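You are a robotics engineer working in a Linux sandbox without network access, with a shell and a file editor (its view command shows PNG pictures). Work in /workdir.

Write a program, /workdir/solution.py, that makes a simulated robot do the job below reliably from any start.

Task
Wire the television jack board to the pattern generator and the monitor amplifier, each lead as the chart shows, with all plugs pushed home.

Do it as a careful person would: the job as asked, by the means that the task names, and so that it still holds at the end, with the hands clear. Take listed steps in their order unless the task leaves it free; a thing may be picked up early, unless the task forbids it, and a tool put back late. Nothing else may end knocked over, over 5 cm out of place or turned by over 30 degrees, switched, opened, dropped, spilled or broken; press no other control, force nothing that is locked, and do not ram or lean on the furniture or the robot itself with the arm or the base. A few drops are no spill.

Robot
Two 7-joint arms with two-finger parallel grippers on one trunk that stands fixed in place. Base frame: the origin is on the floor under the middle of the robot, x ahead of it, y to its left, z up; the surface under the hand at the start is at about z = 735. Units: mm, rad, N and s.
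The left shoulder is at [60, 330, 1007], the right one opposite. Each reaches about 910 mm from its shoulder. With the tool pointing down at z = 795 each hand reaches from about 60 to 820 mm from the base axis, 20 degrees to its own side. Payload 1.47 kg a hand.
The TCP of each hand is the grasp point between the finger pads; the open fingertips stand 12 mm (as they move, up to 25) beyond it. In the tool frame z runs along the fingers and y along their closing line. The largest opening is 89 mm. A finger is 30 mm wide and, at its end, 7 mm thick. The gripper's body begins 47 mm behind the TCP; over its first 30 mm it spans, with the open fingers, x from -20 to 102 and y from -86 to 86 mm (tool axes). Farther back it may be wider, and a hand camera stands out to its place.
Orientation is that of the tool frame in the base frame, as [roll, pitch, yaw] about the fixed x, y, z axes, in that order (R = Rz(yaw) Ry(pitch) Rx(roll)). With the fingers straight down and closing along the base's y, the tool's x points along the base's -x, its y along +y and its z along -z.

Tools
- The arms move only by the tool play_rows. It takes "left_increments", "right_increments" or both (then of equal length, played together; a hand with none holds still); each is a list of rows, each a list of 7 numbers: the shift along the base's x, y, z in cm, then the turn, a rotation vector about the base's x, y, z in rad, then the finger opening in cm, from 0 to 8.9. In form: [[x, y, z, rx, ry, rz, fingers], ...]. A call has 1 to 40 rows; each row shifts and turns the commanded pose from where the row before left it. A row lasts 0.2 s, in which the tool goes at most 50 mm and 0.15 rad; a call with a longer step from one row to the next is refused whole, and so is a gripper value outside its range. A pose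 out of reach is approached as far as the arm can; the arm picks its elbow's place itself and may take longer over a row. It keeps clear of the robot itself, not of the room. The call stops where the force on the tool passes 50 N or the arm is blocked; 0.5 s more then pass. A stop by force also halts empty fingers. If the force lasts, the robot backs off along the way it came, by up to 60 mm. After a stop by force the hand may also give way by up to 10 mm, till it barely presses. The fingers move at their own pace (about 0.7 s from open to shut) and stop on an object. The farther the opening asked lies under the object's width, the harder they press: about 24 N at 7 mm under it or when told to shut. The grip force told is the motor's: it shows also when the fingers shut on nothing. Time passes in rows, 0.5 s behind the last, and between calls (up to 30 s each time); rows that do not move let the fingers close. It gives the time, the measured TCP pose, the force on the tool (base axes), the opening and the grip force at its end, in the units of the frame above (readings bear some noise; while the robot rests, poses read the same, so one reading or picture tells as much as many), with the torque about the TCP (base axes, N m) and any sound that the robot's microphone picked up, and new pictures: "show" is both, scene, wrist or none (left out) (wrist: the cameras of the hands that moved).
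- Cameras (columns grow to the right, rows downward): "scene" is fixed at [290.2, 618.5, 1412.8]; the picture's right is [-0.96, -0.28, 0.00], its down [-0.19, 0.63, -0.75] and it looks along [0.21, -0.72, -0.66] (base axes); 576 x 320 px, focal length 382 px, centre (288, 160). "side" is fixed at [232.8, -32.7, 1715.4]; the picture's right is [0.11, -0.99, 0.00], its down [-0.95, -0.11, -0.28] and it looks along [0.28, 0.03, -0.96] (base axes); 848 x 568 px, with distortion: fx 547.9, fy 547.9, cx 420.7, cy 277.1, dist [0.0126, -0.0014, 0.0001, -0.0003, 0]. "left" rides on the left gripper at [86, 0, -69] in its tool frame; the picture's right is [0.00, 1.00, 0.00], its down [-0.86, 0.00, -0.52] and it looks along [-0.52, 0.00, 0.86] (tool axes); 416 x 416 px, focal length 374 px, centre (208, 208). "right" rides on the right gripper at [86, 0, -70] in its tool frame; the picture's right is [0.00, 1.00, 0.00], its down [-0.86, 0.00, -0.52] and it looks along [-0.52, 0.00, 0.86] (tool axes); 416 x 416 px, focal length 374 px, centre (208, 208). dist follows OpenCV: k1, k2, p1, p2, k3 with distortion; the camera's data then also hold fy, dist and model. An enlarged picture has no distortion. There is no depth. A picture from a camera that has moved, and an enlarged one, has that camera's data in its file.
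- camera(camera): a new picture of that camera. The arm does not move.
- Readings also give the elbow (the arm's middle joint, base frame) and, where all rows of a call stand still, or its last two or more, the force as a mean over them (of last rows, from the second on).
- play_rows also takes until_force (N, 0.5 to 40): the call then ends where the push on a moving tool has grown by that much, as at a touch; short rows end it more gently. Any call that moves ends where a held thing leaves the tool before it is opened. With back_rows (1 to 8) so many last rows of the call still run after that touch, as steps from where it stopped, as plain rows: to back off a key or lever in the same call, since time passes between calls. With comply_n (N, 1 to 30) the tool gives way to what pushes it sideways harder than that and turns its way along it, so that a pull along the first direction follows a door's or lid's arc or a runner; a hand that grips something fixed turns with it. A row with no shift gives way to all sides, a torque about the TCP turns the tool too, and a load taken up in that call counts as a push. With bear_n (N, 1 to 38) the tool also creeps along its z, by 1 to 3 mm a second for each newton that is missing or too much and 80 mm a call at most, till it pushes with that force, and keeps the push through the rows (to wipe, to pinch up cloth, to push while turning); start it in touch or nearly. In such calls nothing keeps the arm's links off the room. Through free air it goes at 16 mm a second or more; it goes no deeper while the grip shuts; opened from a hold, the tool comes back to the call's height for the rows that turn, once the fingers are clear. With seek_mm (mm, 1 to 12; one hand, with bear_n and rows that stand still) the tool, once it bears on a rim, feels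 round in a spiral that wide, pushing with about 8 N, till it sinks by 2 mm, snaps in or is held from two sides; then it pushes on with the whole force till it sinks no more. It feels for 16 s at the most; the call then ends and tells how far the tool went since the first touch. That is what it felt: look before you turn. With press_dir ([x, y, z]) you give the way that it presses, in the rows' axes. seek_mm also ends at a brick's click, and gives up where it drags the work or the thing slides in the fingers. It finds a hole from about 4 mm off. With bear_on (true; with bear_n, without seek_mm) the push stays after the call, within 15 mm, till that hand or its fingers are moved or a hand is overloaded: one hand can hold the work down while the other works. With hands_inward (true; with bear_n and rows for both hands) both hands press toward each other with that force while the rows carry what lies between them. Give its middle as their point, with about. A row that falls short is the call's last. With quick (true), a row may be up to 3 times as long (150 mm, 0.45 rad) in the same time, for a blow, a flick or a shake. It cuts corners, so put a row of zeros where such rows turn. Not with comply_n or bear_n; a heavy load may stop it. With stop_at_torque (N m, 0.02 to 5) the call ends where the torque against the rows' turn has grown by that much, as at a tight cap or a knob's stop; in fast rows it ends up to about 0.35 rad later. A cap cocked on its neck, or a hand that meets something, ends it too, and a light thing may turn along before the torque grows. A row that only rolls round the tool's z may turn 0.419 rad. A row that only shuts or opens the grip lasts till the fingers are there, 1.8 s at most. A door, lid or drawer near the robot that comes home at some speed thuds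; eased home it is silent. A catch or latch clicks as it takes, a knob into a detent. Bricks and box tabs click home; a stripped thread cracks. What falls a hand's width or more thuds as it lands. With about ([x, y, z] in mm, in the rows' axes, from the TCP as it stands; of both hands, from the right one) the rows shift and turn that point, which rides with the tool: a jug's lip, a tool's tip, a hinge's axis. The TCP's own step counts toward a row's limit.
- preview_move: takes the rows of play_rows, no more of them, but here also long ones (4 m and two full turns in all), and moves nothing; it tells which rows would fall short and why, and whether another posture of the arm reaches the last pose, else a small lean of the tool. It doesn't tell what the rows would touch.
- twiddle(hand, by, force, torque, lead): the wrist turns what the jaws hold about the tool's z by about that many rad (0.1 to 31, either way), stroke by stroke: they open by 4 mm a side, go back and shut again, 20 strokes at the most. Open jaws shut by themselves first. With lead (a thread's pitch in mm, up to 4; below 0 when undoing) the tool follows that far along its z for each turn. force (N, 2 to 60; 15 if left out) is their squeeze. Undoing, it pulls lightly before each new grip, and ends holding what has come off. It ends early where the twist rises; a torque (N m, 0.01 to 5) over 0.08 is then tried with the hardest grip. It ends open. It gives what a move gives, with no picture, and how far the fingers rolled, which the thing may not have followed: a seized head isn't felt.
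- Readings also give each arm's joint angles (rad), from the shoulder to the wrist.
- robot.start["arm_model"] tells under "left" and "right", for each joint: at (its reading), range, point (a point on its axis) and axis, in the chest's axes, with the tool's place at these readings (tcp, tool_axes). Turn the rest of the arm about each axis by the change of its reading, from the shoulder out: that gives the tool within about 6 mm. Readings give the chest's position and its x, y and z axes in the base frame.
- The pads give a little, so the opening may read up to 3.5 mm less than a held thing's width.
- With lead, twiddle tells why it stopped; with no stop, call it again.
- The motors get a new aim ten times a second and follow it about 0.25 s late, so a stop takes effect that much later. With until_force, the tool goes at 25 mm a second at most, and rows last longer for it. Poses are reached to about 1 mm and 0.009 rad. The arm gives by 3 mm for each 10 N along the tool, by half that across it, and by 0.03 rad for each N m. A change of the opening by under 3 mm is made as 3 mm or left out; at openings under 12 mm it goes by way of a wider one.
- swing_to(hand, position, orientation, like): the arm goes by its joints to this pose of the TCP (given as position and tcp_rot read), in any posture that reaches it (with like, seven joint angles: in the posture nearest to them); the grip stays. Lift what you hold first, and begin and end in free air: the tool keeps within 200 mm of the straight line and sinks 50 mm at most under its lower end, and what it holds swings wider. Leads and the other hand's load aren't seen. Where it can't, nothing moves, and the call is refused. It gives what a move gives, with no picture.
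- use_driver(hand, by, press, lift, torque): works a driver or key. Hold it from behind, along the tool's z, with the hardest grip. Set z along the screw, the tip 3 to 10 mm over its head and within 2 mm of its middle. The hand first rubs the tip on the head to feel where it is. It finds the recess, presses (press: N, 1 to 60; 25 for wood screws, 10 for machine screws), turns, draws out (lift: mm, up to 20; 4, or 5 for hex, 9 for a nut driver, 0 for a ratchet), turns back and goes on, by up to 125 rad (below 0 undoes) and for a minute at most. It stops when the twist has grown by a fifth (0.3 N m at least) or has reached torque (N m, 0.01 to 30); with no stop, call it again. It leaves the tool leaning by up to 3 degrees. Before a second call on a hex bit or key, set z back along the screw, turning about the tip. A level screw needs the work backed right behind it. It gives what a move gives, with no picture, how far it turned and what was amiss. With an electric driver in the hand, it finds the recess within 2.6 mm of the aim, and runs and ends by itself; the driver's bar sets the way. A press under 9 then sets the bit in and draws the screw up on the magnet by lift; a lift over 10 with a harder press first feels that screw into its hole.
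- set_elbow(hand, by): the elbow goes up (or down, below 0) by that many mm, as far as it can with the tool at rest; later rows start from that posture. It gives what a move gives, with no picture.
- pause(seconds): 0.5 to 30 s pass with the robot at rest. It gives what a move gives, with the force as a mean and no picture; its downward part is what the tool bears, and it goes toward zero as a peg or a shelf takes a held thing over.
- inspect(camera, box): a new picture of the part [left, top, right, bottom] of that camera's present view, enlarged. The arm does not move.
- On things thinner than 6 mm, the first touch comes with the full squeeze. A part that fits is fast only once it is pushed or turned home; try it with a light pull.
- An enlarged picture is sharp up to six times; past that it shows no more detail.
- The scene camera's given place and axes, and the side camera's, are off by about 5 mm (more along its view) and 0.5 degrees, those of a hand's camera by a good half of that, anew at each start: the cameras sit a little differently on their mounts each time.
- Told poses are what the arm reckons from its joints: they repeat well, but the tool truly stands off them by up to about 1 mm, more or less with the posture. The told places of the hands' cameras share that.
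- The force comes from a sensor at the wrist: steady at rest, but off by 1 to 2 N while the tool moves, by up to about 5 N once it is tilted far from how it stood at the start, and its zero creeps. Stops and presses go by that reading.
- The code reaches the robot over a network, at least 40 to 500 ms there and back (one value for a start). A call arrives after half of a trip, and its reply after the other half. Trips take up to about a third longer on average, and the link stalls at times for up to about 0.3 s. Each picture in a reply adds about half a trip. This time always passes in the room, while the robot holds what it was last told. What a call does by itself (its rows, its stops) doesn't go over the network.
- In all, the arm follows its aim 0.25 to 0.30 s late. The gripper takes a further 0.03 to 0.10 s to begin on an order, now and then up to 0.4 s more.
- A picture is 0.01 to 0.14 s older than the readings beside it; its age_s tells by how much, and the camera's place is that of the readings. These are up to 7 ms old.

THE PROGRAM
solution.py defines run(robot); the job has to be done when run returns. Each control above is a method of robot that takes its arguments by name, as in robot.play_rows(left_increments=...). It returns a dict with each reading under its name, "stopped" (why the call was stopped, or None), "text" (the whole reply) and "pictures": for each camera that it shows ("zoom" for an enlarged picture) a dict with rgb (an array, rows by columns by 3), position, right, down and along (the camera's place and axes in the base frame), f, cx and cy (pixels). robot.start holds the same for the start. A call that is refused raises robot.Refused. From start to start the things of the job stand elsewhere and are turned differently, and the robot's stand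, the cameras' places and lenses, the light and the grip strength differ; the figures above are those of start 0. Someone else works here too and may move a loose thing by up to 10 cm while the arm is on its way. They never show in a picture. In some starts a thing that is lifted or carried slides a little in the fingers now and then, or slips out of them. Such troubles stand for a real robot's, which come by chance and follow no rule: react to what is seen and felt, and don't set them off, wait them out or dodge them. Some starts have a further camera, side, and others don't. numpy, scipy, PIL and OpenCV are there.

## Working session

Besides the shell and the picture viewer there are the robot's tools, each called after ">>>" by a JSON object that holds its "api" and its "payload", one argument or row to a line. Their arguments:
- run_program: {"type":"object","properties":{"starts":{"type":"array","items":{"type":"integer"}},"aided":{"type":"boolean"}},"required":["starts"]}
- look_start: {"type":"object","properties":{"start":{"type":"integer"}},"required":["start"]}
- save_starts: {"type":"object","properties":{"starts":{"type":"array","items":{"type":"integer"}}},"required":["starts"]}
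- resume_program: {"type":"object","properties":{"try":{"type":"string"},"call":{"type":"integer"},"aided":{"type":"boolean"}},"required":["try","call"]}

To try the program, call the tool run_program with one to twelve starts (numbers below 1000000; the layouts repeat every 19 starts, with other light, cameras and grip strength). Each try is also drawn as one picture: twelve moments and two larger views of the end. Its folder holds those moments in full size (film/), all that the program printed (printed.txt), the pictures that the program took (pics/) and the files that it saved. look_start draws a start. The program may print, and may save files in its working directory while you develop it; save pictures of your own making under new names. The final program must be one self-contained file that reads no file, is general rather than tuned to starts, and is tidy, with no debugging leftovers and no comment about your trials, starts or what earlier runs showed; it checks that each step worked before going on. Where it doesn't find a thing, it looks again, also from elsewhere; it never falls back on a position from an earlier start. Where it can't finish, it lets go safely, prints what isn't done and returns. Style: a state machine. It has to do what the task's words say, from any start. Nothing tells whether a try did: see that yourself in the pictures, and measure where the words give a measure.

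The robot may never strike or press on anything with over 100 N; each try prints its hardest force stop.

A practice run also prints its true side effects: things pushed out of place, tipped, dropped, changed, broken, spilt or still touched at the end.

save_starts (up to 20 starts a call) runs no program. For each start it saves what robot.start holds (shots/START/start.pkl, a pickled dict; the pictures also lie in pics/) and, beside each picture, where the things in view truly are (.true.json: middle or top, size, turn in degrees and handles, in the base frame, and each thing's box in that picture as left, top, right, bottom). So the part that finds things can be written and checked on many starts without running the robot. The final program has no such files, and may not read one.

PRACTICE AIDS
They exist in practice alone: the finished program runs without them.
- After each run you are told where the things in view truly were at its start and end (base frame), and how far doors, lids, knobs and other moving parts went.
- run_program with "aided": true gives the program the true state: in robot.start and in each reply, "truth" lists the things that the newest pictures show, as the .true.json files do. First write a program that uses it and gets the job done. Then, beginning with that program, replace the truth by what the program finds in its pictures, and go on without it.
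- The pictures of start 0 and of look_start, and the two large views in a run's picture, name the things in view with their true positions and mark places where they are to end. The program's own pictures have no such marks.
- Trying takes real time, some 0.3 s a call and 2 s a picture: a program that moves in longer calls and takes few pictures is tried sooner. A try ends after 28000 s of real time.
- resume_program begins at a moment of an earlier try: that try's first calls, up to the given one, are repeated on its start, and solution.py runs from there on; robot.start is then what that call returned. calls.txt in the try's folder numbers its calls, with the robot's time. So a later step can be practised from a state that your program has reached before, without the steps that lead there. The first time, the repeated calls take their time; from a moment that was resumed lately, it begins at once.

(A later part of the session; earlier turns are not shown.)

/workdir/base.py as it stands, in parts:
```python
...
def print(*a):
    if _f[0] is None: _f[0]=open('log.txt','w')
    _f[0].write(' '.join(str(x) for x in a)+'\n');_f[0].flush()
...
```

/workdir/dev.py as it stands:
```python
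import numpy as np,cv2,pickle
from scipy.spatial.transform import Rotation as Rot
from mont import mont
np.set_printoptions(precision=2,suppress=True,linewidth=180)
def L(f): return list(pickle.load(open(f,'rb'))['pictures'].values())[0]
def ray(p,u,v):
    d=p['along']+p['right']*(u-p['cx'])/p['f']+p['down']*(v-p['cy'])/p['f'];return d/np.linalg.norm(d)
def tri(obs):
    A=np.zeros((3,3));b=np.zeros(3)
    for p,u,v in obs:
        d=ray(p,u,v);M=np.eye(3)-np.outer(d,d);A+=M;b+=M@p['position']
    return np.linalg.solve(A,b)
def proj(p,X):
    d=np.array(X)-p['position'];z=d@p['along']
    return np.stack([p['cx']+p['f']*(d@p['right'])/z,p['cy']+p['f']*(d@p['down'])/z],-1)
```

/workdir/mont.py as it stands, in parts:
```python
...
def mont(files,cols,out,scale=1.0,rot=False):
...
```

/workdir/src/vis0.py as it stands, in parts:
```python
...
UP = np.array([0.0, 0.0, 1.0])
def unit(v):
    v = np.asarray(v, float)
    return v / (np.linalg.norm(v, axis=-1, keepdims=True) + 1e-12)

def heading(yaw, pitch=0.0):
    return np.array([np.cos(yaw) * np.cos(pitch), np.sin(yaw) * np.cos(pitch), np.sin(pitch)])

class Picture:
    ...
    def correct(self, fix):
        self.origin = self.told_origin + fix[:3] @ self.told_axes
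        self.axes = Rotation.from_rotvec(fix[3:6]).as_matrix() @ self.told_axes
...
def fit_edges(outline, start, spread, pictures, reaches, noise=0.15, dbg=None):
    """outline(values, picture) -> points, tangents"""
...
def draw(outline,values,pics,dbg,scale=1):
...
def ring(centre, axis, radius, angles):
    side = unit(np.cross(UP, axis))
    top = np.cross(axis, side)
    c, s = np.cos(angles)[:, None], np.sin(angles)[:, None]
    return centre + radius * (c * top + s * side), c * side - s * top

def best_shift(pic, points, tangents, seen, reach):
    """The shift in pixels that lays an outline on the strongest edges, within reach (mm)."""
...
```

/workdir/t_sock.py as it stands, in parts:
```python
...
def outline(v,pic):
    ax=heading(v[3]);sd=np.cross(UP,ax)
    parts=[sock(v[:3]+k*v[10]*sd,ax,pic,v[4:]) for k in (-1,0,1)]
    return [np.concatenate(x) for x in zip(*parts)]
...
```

View /workdir/v/a.png

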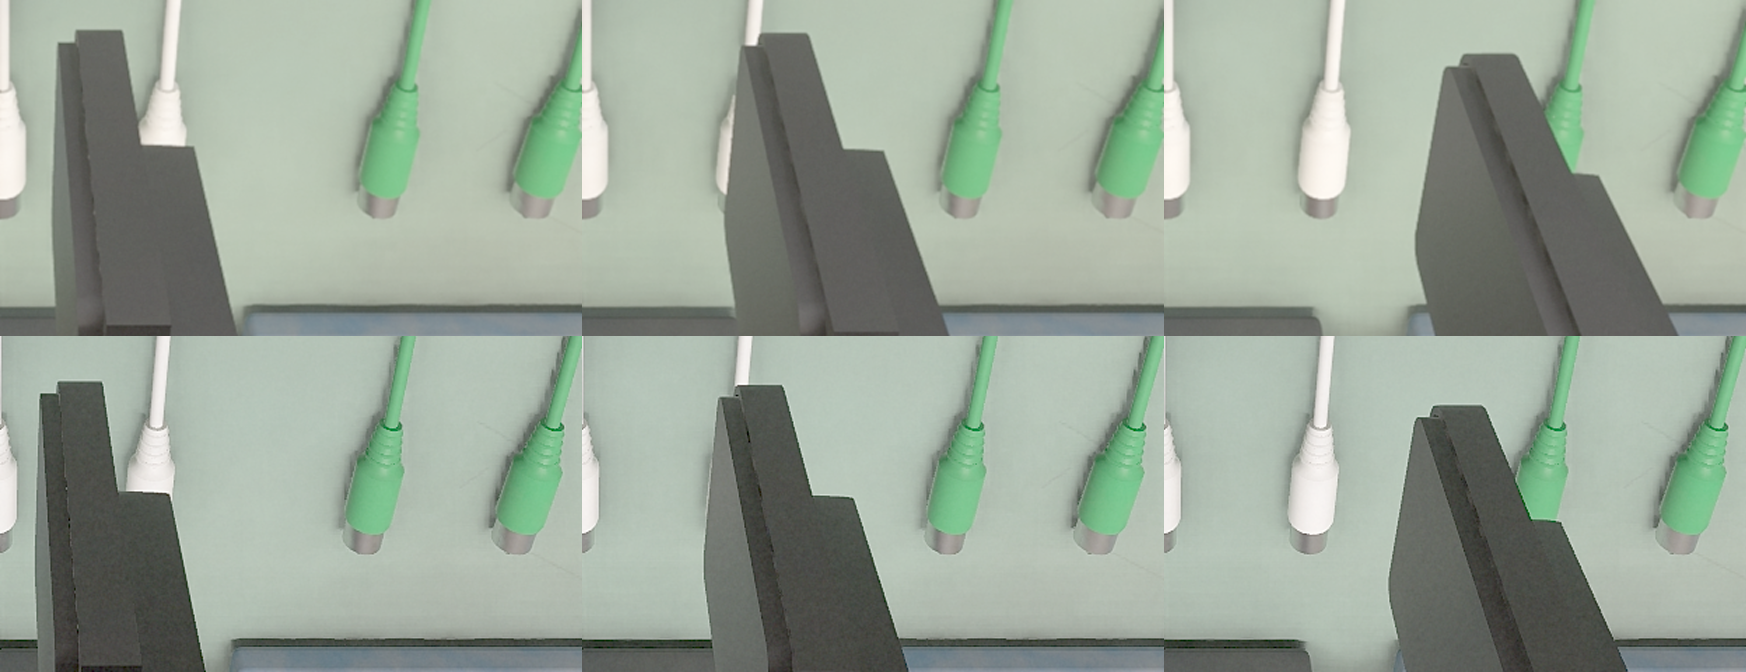

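```bash
cd /workdir; cat > t_fin.py <<'E'
from t_sock import *
import re
he=pickle.load(open('v/he2.pkl','rb'))
MP=np.array([86.24,0,-69.44]);a=.5435
MA=np.array([[0,1,0],[-np.cos(a),0,-np.sin(a)],[-np.sin(a),0,np.cos(a)]])
pics=[];keys=[(s,h) for s in (0,2,5) for h in ('left','right')]
for i,(s,h) in enumerate(keys):
    txt=open('runs/003_start%d/printed.txt'%s).read()
    ws=[float(re.search(r' w ([\d.]+)',l)[1]) for l in txt.split('\n') if l.startswith(h)][1:5]
    print(s,h,ws)
    for j,w in enumerate((89,60,35,13)):
        for ab in 'ab':
            d=dict(L('runs/003_start%d/%s_f%d%s.pkl'%(s,h,w,ab)));d.update(position=MP,right=MA[0],down=MA[1],along=MA[2])
            p=Picture(d,he[s,h,'fixed'][4:10]);p.i=i;p.j=j;p.w=ws[j];p.s=-1 if ab=='a' else 1;pics.append(p)
def finger(g,w,e,s):
    a1,t1,xb,dc,a2,t0,a3,t2,df=g
    segs=[((a1,t1,-14),(a1,t1,-4)),((xb,3.2,-1),(xb,6.2,-1)),((-9,t0,-dc),(10,t0,-dc)),((-a2,t0,-5),(-a2,t0,-13)),((a3,t2,-28),(a3,t2,-14)),((6,9.5+w/60,-df),(6,12,-df))]
    P=[];T=[]
    for A,B in segs:
        A=np.array(A)*[1,s,1]+[0,s*w/2,e];B=np.array(B)*[1,s,1]+[0,s*w/2,e]
        P.append(np.linspace(A,B,10));T.append(np.tile(unit(B-A),(10,1)))
    return np.vstack(P),np.vstack(T),np.ones(60,bool)
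def ol(v,p):
    p.correct(v[13+6*p.i:]);return finger(v[:9],p.w+v[49+p.i]+v[55+p.j],v[9+p.j],p.s)
v=np.r_[[16,7,15,1,15,0,9,12.7,6],[12,20.5,23.8,24.6],np.concatenate([he[s,h,'fixed'][4:10] for s,h in keys]),np.zeros(10)]
sp=np.r_[[1.5]*5,.01,[1.5]*3,[2]*4,[.4,.6,.6,.003,.003,.003]*6,[.2]*6,[.3]*4]
dbg={}
v0=v.copy()
v,q=fit_edges(ol,v,sp,pics,[2,1.5,1,.6,.4,.3],noise=.2,dbg=dbg)
print(q,v[:13],dbg['sd'][:13],v[49:],np.median(np.abs(dbg['error'])));print(np.c_[v[13:49].reshape(6,6),(v-v0)[13:49].reshape(6,6)]*([1,1,1,1e3,1e3,1e3]*2))
ims=draw(ol,v,pics,dbg);mont([i[40:330] for i in ims[9:16:2]],4,'v/a.png',1)
pickle.dump({k:v[13+6*i:19+6*i] for i,k in enumerate(keys)},open('v/fix.pkl','wb'))
E
python3 t_fin.py
```

```text
0 left [88.9, 59.8, 34.6, 12.9]
0 right [88.9, 59.8, 34.6, 12.9]
2 left [88.8, 60.1, 34.6, 12.9]
2 right [88.8, 60.1, 34.6, 12.9]
5 left [88.7, 59.9, 34.7, 12.8]
5 right [88.7, 59.9, 34.7, 12.8]
0.8405954974582426 [16.17  6.89 15.35  0.66 14.46  0.    8.05 13.87  6.17 11.45 20.28 23.79 24.39] [0.3  0.04 0.45 0.49 0.35 0.01 0.33 0.07 0.56 0.51 0.55 0.57 0.58] [-0.01  0.    0.02  0.08  0.02  0.03 -0.05 -0.07  0.34  0.12] 0.0376995397844502
[[-3.1   0.54 -8.31 -0.85 -6.99 -1.13  0.89  0.92 -0.59  3.42  1.33 -0.79]
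 [ 0.81  1.26  2.74 -8.    4.71 -1.21 -0.28 -0.7   0.6  -1.11 -0.51  3.03]
 [-0.1   0.65 -0.38  1.24 -3.12  1.75  0.69 -0.06 -1.11 -0.55 -1.64 -0.77]
 [-0.2  -0.15 -2.77 -6.42 -4.33  3.3   1.06 -1.    2.05 -3.86  1.02  0.79]
 [-0.07 -3.82 -1.71  8.29  3.58 -5.2  -0.6   0.84 -1.12  1.51 -1.74  1.99]
 [ 1.54 -1.88 -2.43 -0.91 -3.22  2.28  0.02 -0.08  0.23 -0.5   0.22  2.28]]
```

View /workdir/v/a.png

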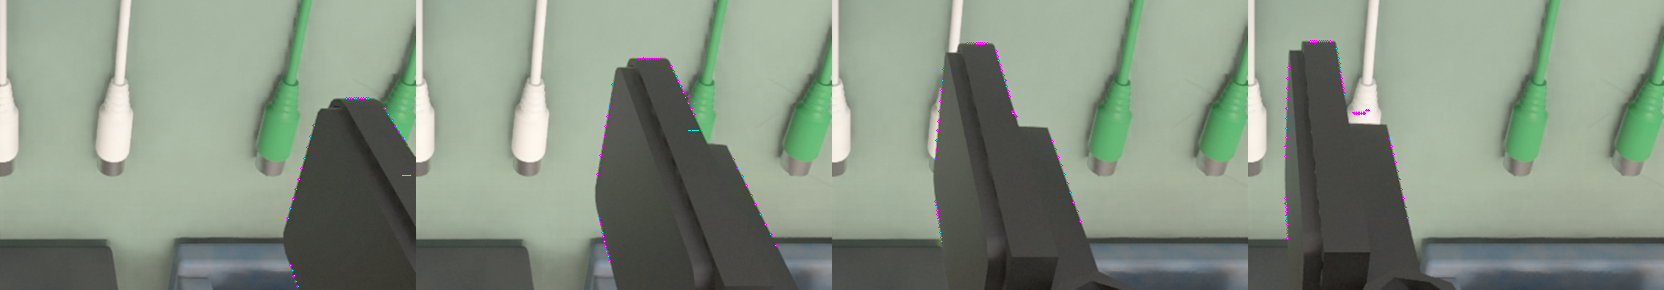

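```bash
cd /workdir; sed -i 's/\[16,7,15,1,15,0,9,12.7,6\]/[16,7,15,1,14.5,0,8.2,13.9,10.5]/; s/((6,9.5+w\/60,-df),(6,12,-df))/((6,9+w\/30,-df),(6,13,-df))/; s/(a1,t1,-14),(a1,t1,-4)/(a1,t1,-20),(a1,t1,-5)/' t_fin.py; python3 t_fin.py | tail -7
cat > t_plug.py <<'E'
from t_sock import *
fix=pickle.load(open('v/fix.pkl','rb'))
d='runs/004_start0/'
def flank(tip,axis,eye,a,b,n):
    s,r=np.linspace(a,b,n).T
    slope=(b[1]-a[1])/(b[0]-a[0])
    rel=eye-tip;h=rel@axis;rad=rel-h*axis;D=np.linalg.norm(rad);e1=rad/D;e2=np.cross(axis,e1)
    c=np.clip((a[1]+slope*(h-a[0]))/D,-.95,.95)
    P=[];T=[]
    for k in (-1,1):
        o=c*e1+k*np.sqrt(1-c*c)*e2
        P.append(tip+s[:,None]*axis+r[:,None]*o);T.append(np.tile(unit(axis+slope*o),(n,1)))
    return np.vstack(P),np.vstack(T)
def arc(tip,axis,eye,s,r,half,n):
    side=unit(np.cross(UP,axis));top=np.cross(axis,side);rel=eye-tip
    return ring(tip+s*axis,axis,r,np.arctan2(rel@side,rel@top)+np.linspace(-half,half,n))
def plug(v,p):
    tip=v[:3];ax=heading(v[3],v[4]);e=p.origin;g=v[5:]
    parts=[arc(tip,ax,e,0,g[0],1.3,14),flank(tip,ax,e,(-1,g[0]),(-7,g[0]),5),arc(tip,ax,e,g[1],g[2],1.1,14),flank(tip,ax,e,(-11,g[3]),(-28,g[4]),12),arc(tip,ax,e,g[5],g[4],1.2,14),flank(tip,ax,e,(-32,g[6]),(-44,g[7]),16),arc(tip,ax,e,g[8],g[9],1.2,10)]
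    P,T=[np.vstack(x) for x in zip(*parts)];return P,T,np.ones(len(P),bool)
if __name__=='__main__':
  pics=[Picture(L(d+x+'.pkl'),fix[0,'left']) for x in ('s01','s03')]
  v=np.r_[542.5,164,752.3,0,0,[5.5,-9,6,6.5,6.5,-29.5,4.8,3.2,-44.5,3]]
  for i,p in enumerate(pics):
    sh,_=best_shift(p,*plug(v,p),3);print(sh);p.origin=p.origin-sh@p.axes[:2]*((v[:3]-p.origin)@p.axes[2])/p.f
  dbg={}
  v,q=fit_edges(plug,v,[2,2,2,.05,.05]+[.5]*10,pics,[1,.7,.5,.4,.3],dbg=dbg);print(v,q,v[3:5]*57.3,dbg['sd'])
  ims=draw(plug,v,pics,dbg)
  for n in ('s11','s12'):
    p=Picture(L('runs/002_start0/%s.pkl'%n),fix[0,'left'])
    w,q=fit_edges(plug,np.r_[537,121.7,770.3,0,0,v[5:]],[2,2,2,.05,.05]+[.001]*10,[p],[1.5,1,.7,.5,.4,.3],dbg=dbg);print(w[:3],w[3:5]*57.3,q,dbg['sd'][:5]);ims+=draw(plug,w,[p],dbg)
  mont(ims,4,'v/a.png',1,True)
  pics=[Picture(L(d+x+'.pkl'),fix[0,'left']) for x in 's05 s06 s07 s13 s14 s15'.split()]
  G=[7.8,8,4.1,3,1.7,0]
  for pp,x0,pt in ((pics[:3],[583.5,172.3,786],32),(pics[3:],[583,30,786],28)):
    v=np.r_[x0,0,G,pt];p=pp[1];sh,_=best_shift(p,*outline(v,p),3);v[:3]+=sh@p.axes[:2]*((v[:3]-p.origin)@p.axes[2])/p.f
    print(fit_edges(outline,v,[3,3,3,.03]+[.3]*6+[.001],pp,[1,.5,.5,.3,.3]))
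E
python3 t_plug.py
```

```text
0.9409799554565702 [16.1   6.89 15.01  0.98 14.53  0.    7.95 13.88  9.21 11.75 20.62 24.13 24.75] [0.3  0.04 0.38 0.45 0.34 0.01 0.32 0.07 0.47 0.47 0.51 0.52 0.53] [-0.01  0.    0.03  0.09  0.02  0.04 -0.04 -0.05  0.35  0.12] 0.03551231322124188
[[-3.07  0.55 -8.31 -0.48 -6.93 -1.65  0.92  0.93 -0.6   3.79  1.4  -1.3 ]
 [ 0.79  1.36  2.73 -8.37  4.67 -0.73 -0.3  -0.6   0.59 -1.48 -0.55  3.5 ]
 [-0.1   0.67 -0.37  1.55 -3.25  1.31  0.69 -0.03 -1.1  -0.23 -1.78 -1.21]
 [-0.17 -0.09 -2.76 -6.47 -3.96  3.66  1.1  -0.94  2.06 -3.91  1.4   1.15]
 [-0.1  -3.78 -1.7   8.36  3.29 -5.39 -0.63  0.88 -1.1   1.58 -2.03  1.81]
 [ 1.51 -1.84 -2.44 -0.78 -3.31  2.62 -0.01 -0.04  0.23 -0.37  0.13  2.63]]
[ 1.37 -9.57]
[ -1.79 -14.36]
[542.24 164.11 752.46   0.     0.01   5.35  -8.74   6.13   6.48   6.35 -28.67   4.69   2.85 -43.61   2.83] 0.8486238532110092 [0.11 0.37] [0.07 0.05 0.19 0.   0.01 0.07 0.09 0.14 0.06 0.05 0.09 0.08 0.07 0.11 0.46]
[531.29 121.65 772.05] [ 0.45 -5.21] 0.5338983050847458 [0.51 0.06 0.42 0.   0.01]
[538.87 122.03 768.55] [0.11 1.62] 0.3157894736842105 [1.14 0.14 0.88 0.01 0.02]
(array([583.86, 172.86, 786.  ,  -0.  ,   7.89,   8.03,   4.11,   3.  ,   1.72,  -0.07,  32.  ]), np.float64(0.9954022988505747))
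(array([583.45,  29.72, 785.37,  -0.  ,   7.87,   8.08,   4.13,   3.01,   1.72,  -0.07,  28.  ]), np.float64(1.0))
```

View /workdir/v/a.png

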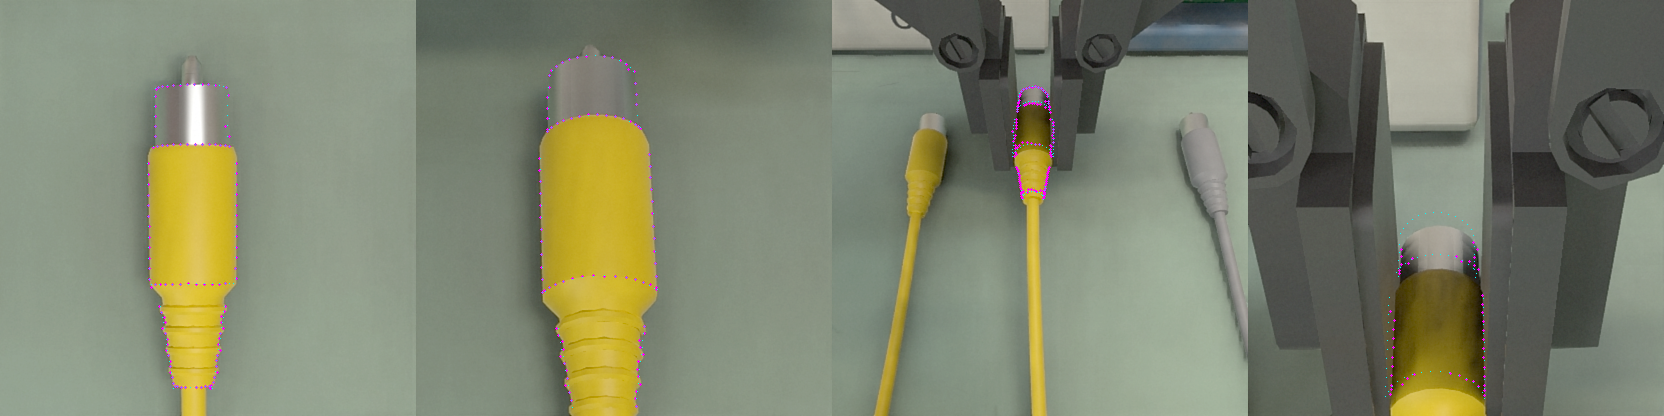

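```bash
cd /workdir; cat > src/a_head.py <<'E'
import itertools

import cv2
import numpy as np
from scipy.spatial.transform import Rotation

UP = np.array([0.0, 0.0, 1.0])
FINGERS_DOWN = np.diag([-1.0, 1.0, -1.0])

# The hand camera's nominal mount in the tool frame; the rows are its right, down and along.
CAMERA_PLACE = np.array([86.24, 0.0, -69.44])
CAMERA_AXES = np.array([[0.0, 1.0, 0.0], [-0.8559, 0.0, -0.51714], [-0.51714, 0.0, 0.8559]])

# Silhouette edges of one finger: tool x, distance from the pad's face, height against the fingertip.
FINGER_EDGES = np.array([
    [[16.1, 6.89, -20.0], [16.1, 6.89, -5.0]],
    [[15.01, 3.2, -1.0], [15.01, 6.2, -1.0]],
    [[-9.0, 0.0, -0.98], [10.0, 0.0, -0.98]],
    [[-14.53, 0.0, -5.0], [-14.53, 0.0, -13.0]],
    [[7.95, 13.88, -28.0], [7.95, 13.88, -14.0]],
    [[6.0, 11.0, -9.21], [6.0, 13.0, -9.21]]])
# For an opening asked: the gap between the pads, and how far the fingertips stand beyond the TCP.
FINGER_STANCES = {60.0: (59.9, 20.62), 13.0: (13.0, 24.75)}
FINGER_REACH = 24.75

PLUG_RADIUS = 6.45
PLUG_LENGTH = 43.6
SOCKET_LENGTH = 7.9
FLANGE_RADIUS = 8.05


def unit(vector):
    vector = np.asarray(vector, float)
    return vector / (np.linalg.norm(vector, axis=-1, keepdims=True) + 1e-12)


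def heading(yaw, pitch=0.0):
    return np.array([np.cos(yaw) * np.cos(pitch), np.sin(yaw) * np.cos(pitch), np.sin(pitch)])


def left_of(yaw):
    return np.array([-np.sin(yaw), np.cos(yaw), 0.0])


def wrap(angle):
    return (angle + np.pi) % (2 * np.pi) - np.pi


def tool_rotation(yaw=0.0, tilt=0.0):
    """Fingers down and closing across the heading; a tilt swings the fingertips forward."""
    return Rotation.from_euler("ZY", [yaw, -tilt]).as_matrix() @ FINGERS_DOWN
E
cat > src/b_pic.py <<'E'


# ---------------------------------------------------------------- pictures and outline fitting

class Picture:
    """A hand camera's picture with its corrected pinhole model, in the base frame or the tool frame."""

    def __init__(self, data, mount_error, in_tool=False):
        self.rgb = np.asarray(data["rgb"], np.float32)
        self.smooth = cv2.GaussianBlur(self.rgb, (0, 0), 1.2)
        self.size = np.array(self.rgb.shape[1::-1])
        self.f = float(data["f"])
        self.centre = np.array([data["cx"], data["cy"]], float) - 0.5
        self.told_origin = CAMERA_PLACE if in_tool else np.array(data["position"], float)
        self.told_axes = CAMERA_AXES if in_tool else np.array([data["right"], data["down"], data["along"]], float)
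        self.correct(mount_error)

    def correct(self, mount_error):
        self.origin = self.told_origin + mount_error[:3] @ self.told_axes
        self.axes = Rotation.from_rotvec(mount_error[3:6]).as_matrix() @ self.told_axes

    def project(self, points):
        local = (np.asarray(points, float) - self.origin) @ self.axes.T
        return self.centre + self.f * local[..., :2] / np.maximum(local[..., 2:], 1e-3)

    def scale(self, point):
        """Pixels per mm at a point."""
        return self.f / max((point - self.origin) @ self.axes[2], 20.0)

    def inside(self, pixels, margin=2):
        return np.all((pixels >= margin) & (pixels <= self.size - 1 - margin), axis=-1)

    def sample(self, pixels, image=None):
        pixels = np.clip(np.asarray(pixels, np.float32), -1e4, 1e4)
        grid = pixels if pixels.ndim == 3 else pixels.reshape(1, -1, 2)
        values = cv2.remap(self.smooth if image is None else image, grid, None, cv2.INTER_LINEAR,
                           borderMode=cv2.BORDER_REPLICATE)
        return values.reshape(pixels.shape[:-1] + values.shape[2:])

    def trace(self, points, tangents):
        """An outline's pixels, with its direction and its normal at each."""
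        at = self.project(points)
        along = unit(self.project(points + 0.05 * tangents) - at)
        return at, along, along[:, ::-1] * [1, -1]


def best_shift(picture, outline, reach):
    """The shift across the view, within reach, that lays an outline on the strongest edges, and its score."""
    points, tangents, seen = outline
    at, _, normal = picture.trace(points, tangents)
    seen = seen & picture.inside(at)
    if seen.sum() < 10:
        return np.zeros(3), 0.0
    at, normal = at[seen], normal[seen]
    scale = picture.scale(points.mean(axis=0))
    step = max(max(0.2, reach / 20) * scale, 0.7)
    image = cv2.GaussianBlur(picture.rgb, (0, 0), max(step, 1.0))
    steps = step * np.arange(-int(reach * scale / step), int(reach * scale / step) + 1)
    shifts = np.stack(np.meshgrid(steps, steps), axis=-1).reshape(-1, 1, 2)
    slope = picture.sample(at + shifts + step * normal, image) - picture.sample(at + shifts - step * normal, image)
    score = np.sqrt(np.linalg.norm(slope, axis=2)).mean(axis=1)
    return shifts[np.argmax(score), 0] @ picture.axes[:2] / scale, score.max()


def find_edges(picture, outline, reach):
    """For each point of an outline the nearest clear edge across it: pixel, normal (mm per pixel), weight."""
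    points, tangents, seen = outline
    at, along, normal = picture.trace(points, tangents)
    scale = picture.scale(points.mean(axis=0))
    span = max(reach * scale, 2.5)
    steps = np.arange(-np.ceil(span) - 1, np.ceil(span) + 1.1, 0.5)
    line = at[:, None] + steps[:, None] * normal[:, None]
    profile = sum(picture.sample(line + k * along[:, None]) for k in (-2, 0, 2)) / 3
    slope = np.linalg.norm(profile[:, 2:] - profile[:, :-2], axis=2)
    steps = steps[1:-1]
    peaks = (slope[:, 1:-1] >= slope[:, 2:]) & (slope[:, 1:-1] > slope[:, :-2])
    best = 1 + np.argmax(peaks * np.sqrt(slope[:, 1:-1]) * np.exp(-0.5 * (steps[1:-1] / span) ** 2), axis=1)
    low, top, high = (slope[np.arange(len(at)), best + k] for k in (-1, 0, 1))
    offset = steps[best] + 0.25 * np.clip((low - high) / np.minimum(low - 2 * top + high, -1e-6), -1, 1)
    seen = seen & picture.inside(at, 4)
    weight = seen * peaks.any(axis=1) * np.clip((top - 1.0) / 4.0, 0, 1)
    return at + offset[:, None] * normal, normal / scale, weight, seen


def fit_edges(outline, start, spread, pictures, reaches, prior=None):
    """Fits the values of outline(values, picture) to the pictures; also gives the share of it that lies on edges."""
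    values, spread = np.array(start, float), np.array(spread, float)
    prior = values.copy() if prior is None else np.array(prior, float)
    for reach in reaches:
        edges = [find_edges(picture, outline(values, picture), reach) for picture in pictures]
        weight, seen = (np.concatenate([edge[k] for edge in edges]) for k in (2, 3))

        def misfit(trial):
            return np.concatenate([((picture.project(outline(trial, picture)[0]) - edge[0]) * edge[1]).sum(axis=1)
                                   for picture, edge in zip(pictures, edges)])

        error = misfit(values)
        jacobian = np.stack([(misfit(values + 0.01 * step) - error) / 0.01 for step in np.diag(spread)], axis=1)
        change = np.zeros(len(values))
        for width in reach * np.array([1.0, 0.5, 0.35, 0.35]):
            trust = weight / (1 + ((error + jacobian @ change) / width) ** 2) ** 2 / 0.15 ** 2
            change = -np.linalg.solve(jacobian.T @ (jacobian * trust[:, None]) + np.eye(len(values)),
                                      jacobian.T @ (trust * error) + (values - prior) / spread)
        values = values + change * spread
        error = error + jacobian @ change
    return values, np.sum((np.abs(error) < 0.22) & (weight > 0.1)) / max(seen.sum(), 1)


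def join(parts):
    """One outline (points, tangents, seen) from several."""
    return tuple(np.concatenate(column) for column in zip(*parts))


def ring(centre, axis, radius, angles):
    side = unit(np.array([-axis[1], axis[0], 0.0]))
    top = np.cross(axis, side)
    cos, sin = np.cos(angles)[:, None], np.sin(angles)[:, None]
    return centre + radius * (cos * top + sin * side), cos * side - sin * top, np.ones(len(angles), bool)


def finger_outline(gap, reach, side):
    ends = (FINGER_EDGES + [0.0, gap / 2, reach]) * [1, side, 1]
    return join([(np.linspace(a, b, 10), np.tile(unit(b - a), (10, 1)), np.ones(10, bool)) for a, b in ends])


def socket_outline(mouth, axis, eye):
    """The coloured flange, less what the barrel hides, and the three circles of the barrel's face."""
    angles = np.linspace(0, 2 * np.pi, 56, endpoint=False)
    points, tangents, _ = ring(mouth + SOCKET_LENGTH * axis, axis, FLANGE_RADIUS, angles)
    rays = eye - points
    crossing = points - rays * (SOCKET_LENGTH / (rays @ axis))[:, None]
    flange = points, tangents, np.linalg.norm(crossing - mouth, axis=1) > 5.2
    return join([flange] + [ring(mouth, axis, radius, angles[::2]) for radius in (4.12, 3.0, 1.72)])


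def plug_outline(front, axis, eye):
    """The edges of a plug's metal shell, body and boot; front is the middle of the shell's rim."""
    ahead = (eye - front) @ axis
    radial = eye - front - ahead * axis
    distance = np.linalg.norm(radial)
    near = radial / distance
    across = np.cross(axis, near)

    def arc(place, radius, half, count):
        angles = np.linspace(-half, half, count)[:, None]
        return (front + place * axis + radius * (np.cos(angles) * near + np.sin(angles) * across),
                np.cos(angles) * across - np.sin(angles) * near, np.ones(count, bool))

    def flanks(a, b, count):
        place, radius = np.linspace(a, b, count).T[:, :, None]
        slope = (b[1] - a[1]) / (b[0] - a[0])
        cos = np.clip((a[1] + slope * (ahead - a[0])) / distance, -0.95, 0.95)
        outward = [cos * near + sign * np.sqrt(1 - cos * cos) * across for sign in (-1, 1)]
        return join([(front + place * axis + radius * out, np.tile(unit(axis + slope * out), (count, 1)),
                      np.ones(count, bool)) for out in outward])

    return join([arc(0.0, 5.35, 1.3, 14), flanks((-1, 5.35), (-6, 5.35), 4), arc(-8.74, 6.13, 1.1, 14),
                 flanks((-11, PLUG_RADIUS), (-28, 6.35), 12), arc(-28.67, 6.35, 1.2, 12),
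                 flanks((-32, 4.69), (-43, 3.0), 10), arc(-PLUG_LENGTH, 2.85, 1.3, 8)])
E
cat > src/d_arm.py <<'E'


# ---------------------------------------------------------------- one arm

class Arm:
    """Moves one hand and takes its pictures. Its poses agree with the told places of its camera."""

    def __init__(self, robot, hand):
        self.robot, self.hand = robot, hand
        self.mount_error = np.zeros(6)
        self.opening = 89.0
        self.offset, self.twist = np.zeros(3), np.eye(3)
        self.read(robot.start)
        self.home = self.position.copy()
        self.frame = robot.start["pictures"][hand]
        self.match_camera(self.frame)
        self.read(robot.start)

    def read(self, reply):
        self.reply = reply
        self.position = np.array(reply[self.hand + "_position"], float) + self.offset
        self.rotation = Rotation.from_euler("xyz", reply[self.hand + "_tcp_rot"]).as_matrix() @ self.twist
        self.force = np.array(reply[self.hand + "_wrist_force"], float)
        self.width = float(reply[self.hand + "_grip_width"])
        self.stopped = reply.get("stopped")

    def match_camera(self, data):
        axes = np.array([data["right"], data["down"], data["along"]], float)
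        rotation = Rotation.from_matrix(axes.T @ CAMERA_AXES).as_matrix()
        self.offset = np.array(data["position"], float) - rotation @ CAMERA_PLACE - self.position
        self.twist = self.rotation.T @ rotation

    def rows(self, shift, turn=(0, 0, 0), step=40.0):
        count = int(max(1, np.ceil(np.linalg.norm(shift) / step), np.ceil(np.linalg.norm(turn) / 0.13)))
        row = [float(v) / count / 10 for v in shift] + [float(v) / count for v in turn] + [self.opening / 10]
        return [row] * count

    def play(self, rows, **options):
        for first in range(0, len(rows), 40):
            self.read(self.robot.play_rows(**{self.hand + "_increments": rows[first:first + 40]}, **options))
            log(self.hand[0], 't=%.1f' % self.reply['t'], self.position.round(1), (Rotation.from_matrix(self.rotation @ FINGERS_DOWN).as_euler('ZYX') * 57.3).round(1), 'F', self.force, 'T', self.reply[self.hand + '_ft_torque'], 'w', self.width, self.reply[self.hand + '_grasp_force'], (self.stopped or '')[:90], {k: v for k, v in self.reply.items() if not k.startswith(('left', 'right', 'chest', 'stopped')) and k not in ('t', 'text', 'pictures', 'truth')} or '')  # DEV
            if self.stopped:
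                return False
        return True

    def rows_to(self, position, rotation=None, step=40.0):
        turn = np.zeros(3) if rotation is None else Rotation.from_matrix(rotation @ self.rotation.T).as_rotvec()
        return self.rows(np.asarray(position, float) - self.position, turn, step)

    def move(self, position, rotation=None, step=40.0, **options):
        return self.play(self.rows_to(position, rotation, step), **options)

    def shift(self, by, step=40.0, **options):
        return self.play(self.rows(np.asarray(by, float), step=step), **options)

    def grip(self, opening):
        self.opening = float(opening)
        return self.play(self.rows(np.zeros(3)) * 2)

    def look(self):
        data = self.robot.camera(camera=self.hand)["pictures"][self.hand]
        keep(self, data)  # DEV
        return Picture(data, self.mount_error)

    def zoom(self, point, half, in_tool=False):
        """An enlarged picture that reaches half (mm) to each side of a point."""
        local = np.asarray(point, float) if in_tool else self.rotation.T @ (point - self.position)
        view = Picture(self.frame, self.mount_error, in_tool=True)
        half = int(np.clip(half * view.scale(local), view.size[0] / 11.5, view.size.min() / 2))
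        column, row = (int(v) for v in np.clip(view.project(local), half, view.size - half))
        reply = self.robot.inspect(camera=self.hand, box=[column - half, row - half, column + half, row + half])
        keep(self, reply["pictures"]["zoom"], reply)  # DEV
        return Picture(reply["pictures"]["zoom"], self.mount_error, in_tool)

    def calibrate(self):
        """Finds how the camera truly sits from the outline of the fingers at two openings."""
        pictures, stance = [], {}
        error = np.zeros(6)
        for opening, (gap, reach) in FINGER_STANCES.items():
            self.grip(opening)
            if not pictures:
                whole = self.zoom([0, 0, 0], 200, in_tool=True)
                points, tangents, seen = join([finger_outline(gap, reach, side) for side in (-1, 1)])
                trials = [(best_shift(whole, (points + depth * whole.axes[2], tangents, seen), 9.0), depth)
                          for depth in np.arange(-13.5, 14, 1.5)]
                (shift, _), depth = max(trials, key=lambda trial: trial[0][1])
                error[:3] = self.mount_error[:3] - whole.axes @ shift - [0, 0, depth]
                self.mount_error = error
            for side in (-1, 1):
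                pictures.append(self.zoom([2, side * (gap / 2 + 5), reach - 7], 22, in_tool=True))
                stance[pictures[-1]] = finger_outline(gap, reach, side)

        def outline(values, picture):
            picture.correct(values)
            return stance[picture]

        self.mount_error, quality = fit_edges(outline, error, [3, 3, 5, 0.005, 0.005, 0.005], pictures,
                                              [1.5, 1.0, 0.6, 0.4, 0.3], prior=np.zeros(6))
        log('calib', self.hand, self.mount_error * [1, 1, 1, 1e3, 1e3, 1e3], quality)  # DEV
        return quality > 0.7
E
cat > src/dev_head.py <<'E'
import pickle as _pk, time as _time
np.set_printoptions(precision=2, suppress=True, linewidth=200)
_D = {'f': None, 'n': 0, 'truth': None}
def log(*a):
    if _D['f'] is None: _D['f'] = open('log.txt', 'w')
    _D['f'].write(' '.join('%.2f' % x if isinstance(x, float) else str(x) for x in a) + '\n'); _D['f'].flush()
def keep(arm, data, reply=None):
    d = {k: v for k, v in data.items() if k != 'rgb'}
    d['png'] = cv2.imencode('.png', np.asarray(data['rgb']))[1]
    d['fix'] = arm.mount_error.copy(); d['hand'] = arm.hand; d['opening'] = arm.width
    d['truth'] = _D['truth'] = (reply or {}).get('truth')
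    _pk.dump(d, open('p%03d.pkl' % _D['n'], 'wb')); log('   pic', _D['n']); _D['n'] += 1
E
cat > src/x1.py <<'E'
def measure(arm,c,pitch):
    arm.opening=89.;arm.move(c+[-38,0,25],tool_rotation())
    ax=heading(0)
    pics=[arm.zoom(c+[4,k*pitch,0],13) for k in (-1,0,1)]
    def ol(v,p): return join([socket_outline(v[:3]+k*pitch*left_of(v[3]),heading(v[3]),p.origin) for k in (-1,0,1)])
    v=np.r_[c,0];v[:3]+=best_shift(pics[1],ol(v,pics[1]),3)[0]
    v,q=fit_edges(ol,v,[3,3,3,.05],pics,[1,.5,.3]);log('socket',v,v[3]*57.3,q);return v
def held(arm,v=None):
    v=np.array([-24,0,19.3,0,0.]) if v is None else v.copy()
    p=arm.zoom([-3,0,17],24,True)
    def ol(v,p): return plug_outline(v[:3],FINGERS_DOWN@heading(v[3],v[4]),p.origin)
    v[:3]+=best_shift(p,ol(v,p),3)[0]
    v,q=fit_edges(ol,v,[3,3,3,.05,.1],[p],[1,.6,.4,.3]);log('held',v[:3],v[3:]*57.3,q);return v
def settle(arm,p,R):
    for i in range(4):
        arm.move(p,R)
        if np.linalg.norm(arm.position-p)<.25: break
def run(robot):
    A=Arm(robot,'left')
    A.move([400,165,860],tool_rotation());A.calibrate()
    s=measure(A,np.array([584,173,786.]),32)
    A.opening=40.;A.move([545,164,795],tool_rotation())
    p=A.zoom(np.array([522,164,752.]),28)
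    def ol(v,p): return plug_outline(v[:3],heading(v[3],v[4]),p.origin)
    v=np.array([542.3,164,752.4,0,0]);v[:3]+=best_shift(p,ol(v,p),3)[0]
    v,q=fit_edges(ol,v,[3,3,3,.05,.02],[p],[1,.6,.4,.3]);log('plug',v[:3],v[3:]*57.3,q)
    A.opening=22.;A.move(v[:3]+[-24,0,32]);A.shift([0,0,-20],step=2,until_force=4);A.shift([0,0,1.5]);A.grip(0)
    log('expected',A.rotation.T@(v[:3]-A.position));h0=A.rotation.T@(v[:3]-A.position)
    held(A);A.shift([0,0,35],step=10);held(A)
    R=tool_rotation(s[3]);ax=heading(s[3]);m=s[:3]+32*left_of(s[3])
    for off in ([0,0,0],[0,1,0],[0,0,1],[0,0,-1],[0,-2,0],[0,0,2],[0,0,-2],[0,3,0]):
        log('OFFSET',off)
        t=m-R@h0+off
        settle(A,t-8*ax,R);held(A)
        for i in range(18):
            A.shift(1.5*ax);log('      depth',(A.position-t).round(1))
            if A.force[0]<-24: break
        held(A)
        if off==[0,0,0]:
            robot.inspect(camera='scene',box=[190,190,250,250]);log(A.reply['text'])
        A.shift(-1.5*(i+1)*ax,step=3)
E
cat src/a_head.py src/dev_head.py src/b_pic.py src/d_arm.py src/x1.py > solution.py
```

```text
(no output)
```

>>> {"api": "run_program", "payload": {
  "starts": [0],
  "aided": true
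}}

```text
start 0: the program ran to its end; ended at 202 s after 220 calls; force stops 0; side effects: av yellow plug a is still touched; picture: runs/005_start0/film.png
truly, at the start (base frame, mm): yellow patch lead middle [398.0, 142.0, 748.0]; yellow patch plug middle [523.0, 164.0, 752.0], turned -90.0 degrees; yellow patch plug middle [523.0, 120.0, 752.0], turned -90.0 degrees; white patch lead middle [398.0, -182.0, 748.0]; white patch plug middle [522.0, -160.0, 752.0], turned -90.0 degrees; white patch plug middle [522.0, -204.0, 752.0], turned -90.0 degrees; red patch lead middle [398.0, 250.0, 748.0]; red patch plug middle [523.0, 272.0, 752.0], turned -90.0 degrees; red patch plug middle [523.0, 228.0, 752.0], turned -90.0 degrees; green patch lead middle [398.0, -74.0, 748.0]; green patch plug middle [522.0, -52.0, 752.0], turned -90.0 degrees; green patch plug middle [522.0, -96.0, 752.0], turned -90.0 degrees; grey patch lead middle [398.0, 34.0, 748.0]; grey patch plug middle [523.0, 56.0, 752.0], turned -90.0 degrees; grey patch plug middle [522.0, 12.0, 752.0], turned -90.0 degrees; blue patch lead middle [398.0, -290.0, 748.0]
truly, at the end (base frame, mm): yellow patch lead middle [419.0, 179.0, 756.0]; yellow patch plug middle [552.0, 208.0, 787.0], turned -91.0 degrees; yellow patch plug middle [525.0, 119.0, 752.0], turned -91.0 degrees; white patch lead middle [398.0, -182.0, 748.0]; white patch plug middle [522.0, -160.0, 752.0], turned -90.0 degrees; white patch plug middle [522.0, -204.0, 752.0], turned -90.0 degrees; red patch lead middle [398.0, 250.0, 748.0]; red patch plug middle [523.0, 272.0, 752.0], turned -90.0 degrees; red patch plug middle [523.0, 228.0, 752.0], turned -90.0 degrees; green patch lead middle [398.0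, -74.0, 748.0]; green patch plug middle [522.0, -52.0, 752.0], turned -90.0 degrees; green patch plug middle [522.0, -96.0, 752.0], turned -90.0 degrees; grey patch lead middle [398.0, 34.0, 748.0]; grey patch plug middle [522.0, 56.0, 752.0], turned -90.0 degrees; grey patch plug middle [522.0, 12.0, 752.0], turned -90.0 degrees; blue patch lead middle [398.0, -290.0, 748.0]
```

```bash
cd /workdir; f=runs/005_start0/log.txt; grep -v "pic " $f | head -60 | cut -c1-170
```

```text
l t=1.9 [399.7 165.5 860. ] [-0.2  0.3  0.1] F [-0.1 -0.2 -0.3] T [0.03, -0.02, 0.01] w 88.90 0.00  
l t=3.4 [399.7 165.4 860.1] [-0.1  0.1  0.1] F [ 0.1 -0.2  0. ] T [0.02, 0.01, 0.0] w 59.80 0.10  
l t=5.8 [399.7 165.4 860.1] [-0.1  0.1  0.1] F [-0.2 -0.1  0.2] T [0.01, -0.03, 0.0] w 12.20 0.10  
calib left [-2.43  0.65 -8.44 -1.17 -2.22 -2.76] 0.96
l t=8.0 [545.8 172.7 809.9] [ 0.1 -0.1 -0. ] F [-0.3 -0.2  0.2] T [0.03, -0.04, 0.0] w 88.90 0.10  
socket [583.76 172.51 785.88  -0.01] -0.31 0.99
l t=10.2 [544.8 164.6 795.9] [ 0.1 -0.1 -0. ] F [-0.1  0.3  0.2] T [-0.04, -0.02, 0.01] w 39.90 0.10  
plug [540.41 163.61 751.7 ] [-0.08  0.26] 0.91
l t=11.9 [516.8 163.1 783.4] [ 0.1 -0.1 -0. ] F [0. 0. 0.] T [0.0, 0.0, 0.0] w 22.00 0.10  
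l t=14.5 [517.3 163.5 769.3] [ 0.1 -0.1 -0. ] F [ 0.1 -0.2 -0.1] T [0.04, 0.02, 0.01] w 22.00 0.10 stopped in row 9 (left hand): the force on the tool changed by as much 
l t=15.3 [516.7 163.5 770.4] [-0.  -0.1 -0. ] F [-0.1  0.1  0.3] T [-0.02, -0.01, 0.0] w 22.00 0.10  
l t=16.6 [516.8 163.6 770.3] [ 0.1 -0.1 -0. ] F [-0.1  0.1  0. ] T [-0.02, -0.01, 0.0] w 13.30 23.20  
expected [-23.55  -0.03  18.67]
held [-24.19  -0.29  20.22] [-0.55  0.47] 0.70
l t=18.4 [516.6 163.5 806.2] [ 0.1 -0.1 -0. ] F [-0.3 -0.2 -0.3] T [0.04, -0.04, -0.01] w 13.30 24.00  
held [-21.96  -0.17  18.47] [-0.32 -0.42] 0.74
OFFSET [0, 0, 0]
l t=19.7 [552.7 204.4 804.6] [-0.4  0.1 -0.2] F [0.3 0.1 0.2] T [-0.01, 0.02, 0.01] w 13.30 24.00  
l t=20.6 [552.3 204.9 804.6] [-0.4 -0.  -0. ] F [ 0.   0.  -0.2] T [0.0, 0.02, 0.0] w 13.30 24.10  
held [-24.43  -0.11  20.37] [-0.17  0.68] 0.70
l t=21.8 [553.3 205.1 804.3] [-0.4 -0.  -0. ] F [ 0.  -0.2 -0.2] T [0.02, 0.01, 0.0] w 13.30 24.40  
      depth [-7.1  0.5 -0.2]
l t=22.7 [554.9 204.5 804.6] [-0.4  0.1 -0. ] F [-1.6  0.2  1. ] T [0.01, 0.03, 0.01] w 13.30 24.00  
      depth [-5.5 -0.1  0.1]
l t=23.6 [555.9 204.8 805.1] [-0.4  0.1 -0. ] F [-4.5 -0.2  3.2] T [0.06, -0.05, 0.01] w 13.30 23.60  
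      depth [-4.5  0.2  0.6]
l t=24.5 [556.  204.7 805.1] [-0.3  0.2  0. ] F [-6.9  1.1  4.1] T [0.05, 0.0, 0.03] w 13.30 24.10  
      depth [-4.4  0.1  0.6]
l t=25.4 [556.1 204.7 805.3] [-0.4  0.5  0. ] F [-11.2   1.    6.6] T [0.05, 0.06, 0.04] w 13.30 24.40  
      depth [-4.3  0.1  0.8]
l t=26.4 [562.2 204.7 805.4] [-0.4 -0.1 -0.1] F [-0.6 -0.3  2.6] T [0.01, -0.1, 0.0] w 13.30 24.50  
      depth [1.8 0.1 0.9]
l t=27.4 [562.3 204.6 805.4] [-0.4 -0.  -0.1] F [-2.1 -0.3  3.6] T [-0.03, -0.1, -0.01] w 13.30 23.70  
      depth [ 1.9 -0.   0.9]
l t=28.2 [563.4 204.8 805.4] [-0.4 -0.  -0.1] F [-2.6 -0.3  3.9] T [-0.01, -0.07, -0.01] w 13.30 23.80  
      depth [3.  0.2 0.9]
l t=29.2 [563.9 204.8 805.6] [-0.4  0.1 -0. ] F [-4.2 -0.7  5. ] T [0.02, -0.05, -0.01] w 13.30 24.20  
      depth [3.5 0.2 1.1]
l t=30.1 [564.2 204.8 805.6] [-0.3  0.3  0. ] F [-8.2  0.4  6.7] T [0.04, 0.01, 0.02] w 13.30 24.10  
      depth [3.8 0.2 1.1]
l t=31.0 [564.3 204.9 805.6] [-0.4  0.4 -0. ] F [-13.9   0.7  10. ] T [-0.02, 0.0, 0.02] w 13.30 23.40  
      depth [3.9 0.3 1.1]
l t=31.9 [564.5 204.9 805.5] [-0.4  0.6 -0. ] F [-15.7   0.3  10.7] T [0.0, 0.05, 0.01] w 13.30 24.30  
      depth [4.1 0.3 1. ]
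l t=32.8 [564.8 204.7 805.6] [-0.4  0.8  0. ] F [-17.1   1.   10.1] T [0.02, 0.04, 0.03] w 13.30 23.80  
      depth [4.4 0.1 1.1]
l t=33.7 [566.4 204.4 805.5] [-0.4  0.9  0. ] F [-17.1   1.   10.6] T [-0.01, 0.13, 0.02] w 13.30 23.90  
      depth [ 6.  -0.2  1. ]
l t=34.6 [566.5 204.4 805.5] [-0.4  1.   0. ] F [-19.2   0.9  11.5] T [-0.01, 0.15, 0.02] w 13.30 24.10  
      depth [ 6.1 -0.2  1. ]
l t=35.5 [567.6 204.5 805.9] [-0.4  1.2  0. ] F [-22.3   0.6  13.8] T [0.05, 0.22, 0.03] w 13.30 24.00  {'heard': 'snap'}
      depth [ 7.2 -0.1  1.4]
l t=36.4 [568.  204.4 805.8] [-0.4  1.5  0.1] F [-23.8   1.7  13.8] T [0.03, 0.35, 0.04] w 13.30 24.00  
      depth [ 7.6 -0.2  1.3]
l t=37.3 [569.2 204.5 805.1] [-0.6  1.6  0.1] F [-24.2   1.2  13.7] T [0.03, 0.37, 0.05] w 13.30 23.60  
      depth [ 8.8 -0.1  0.6]
held [-29.12   0.08  23.04] [-0.31  7.81] 0.79
t: 37.3
left_position: [568.6, 203.8, 806.0]
left_tcp_rot: [3.138, -0.028, 3.134]
```

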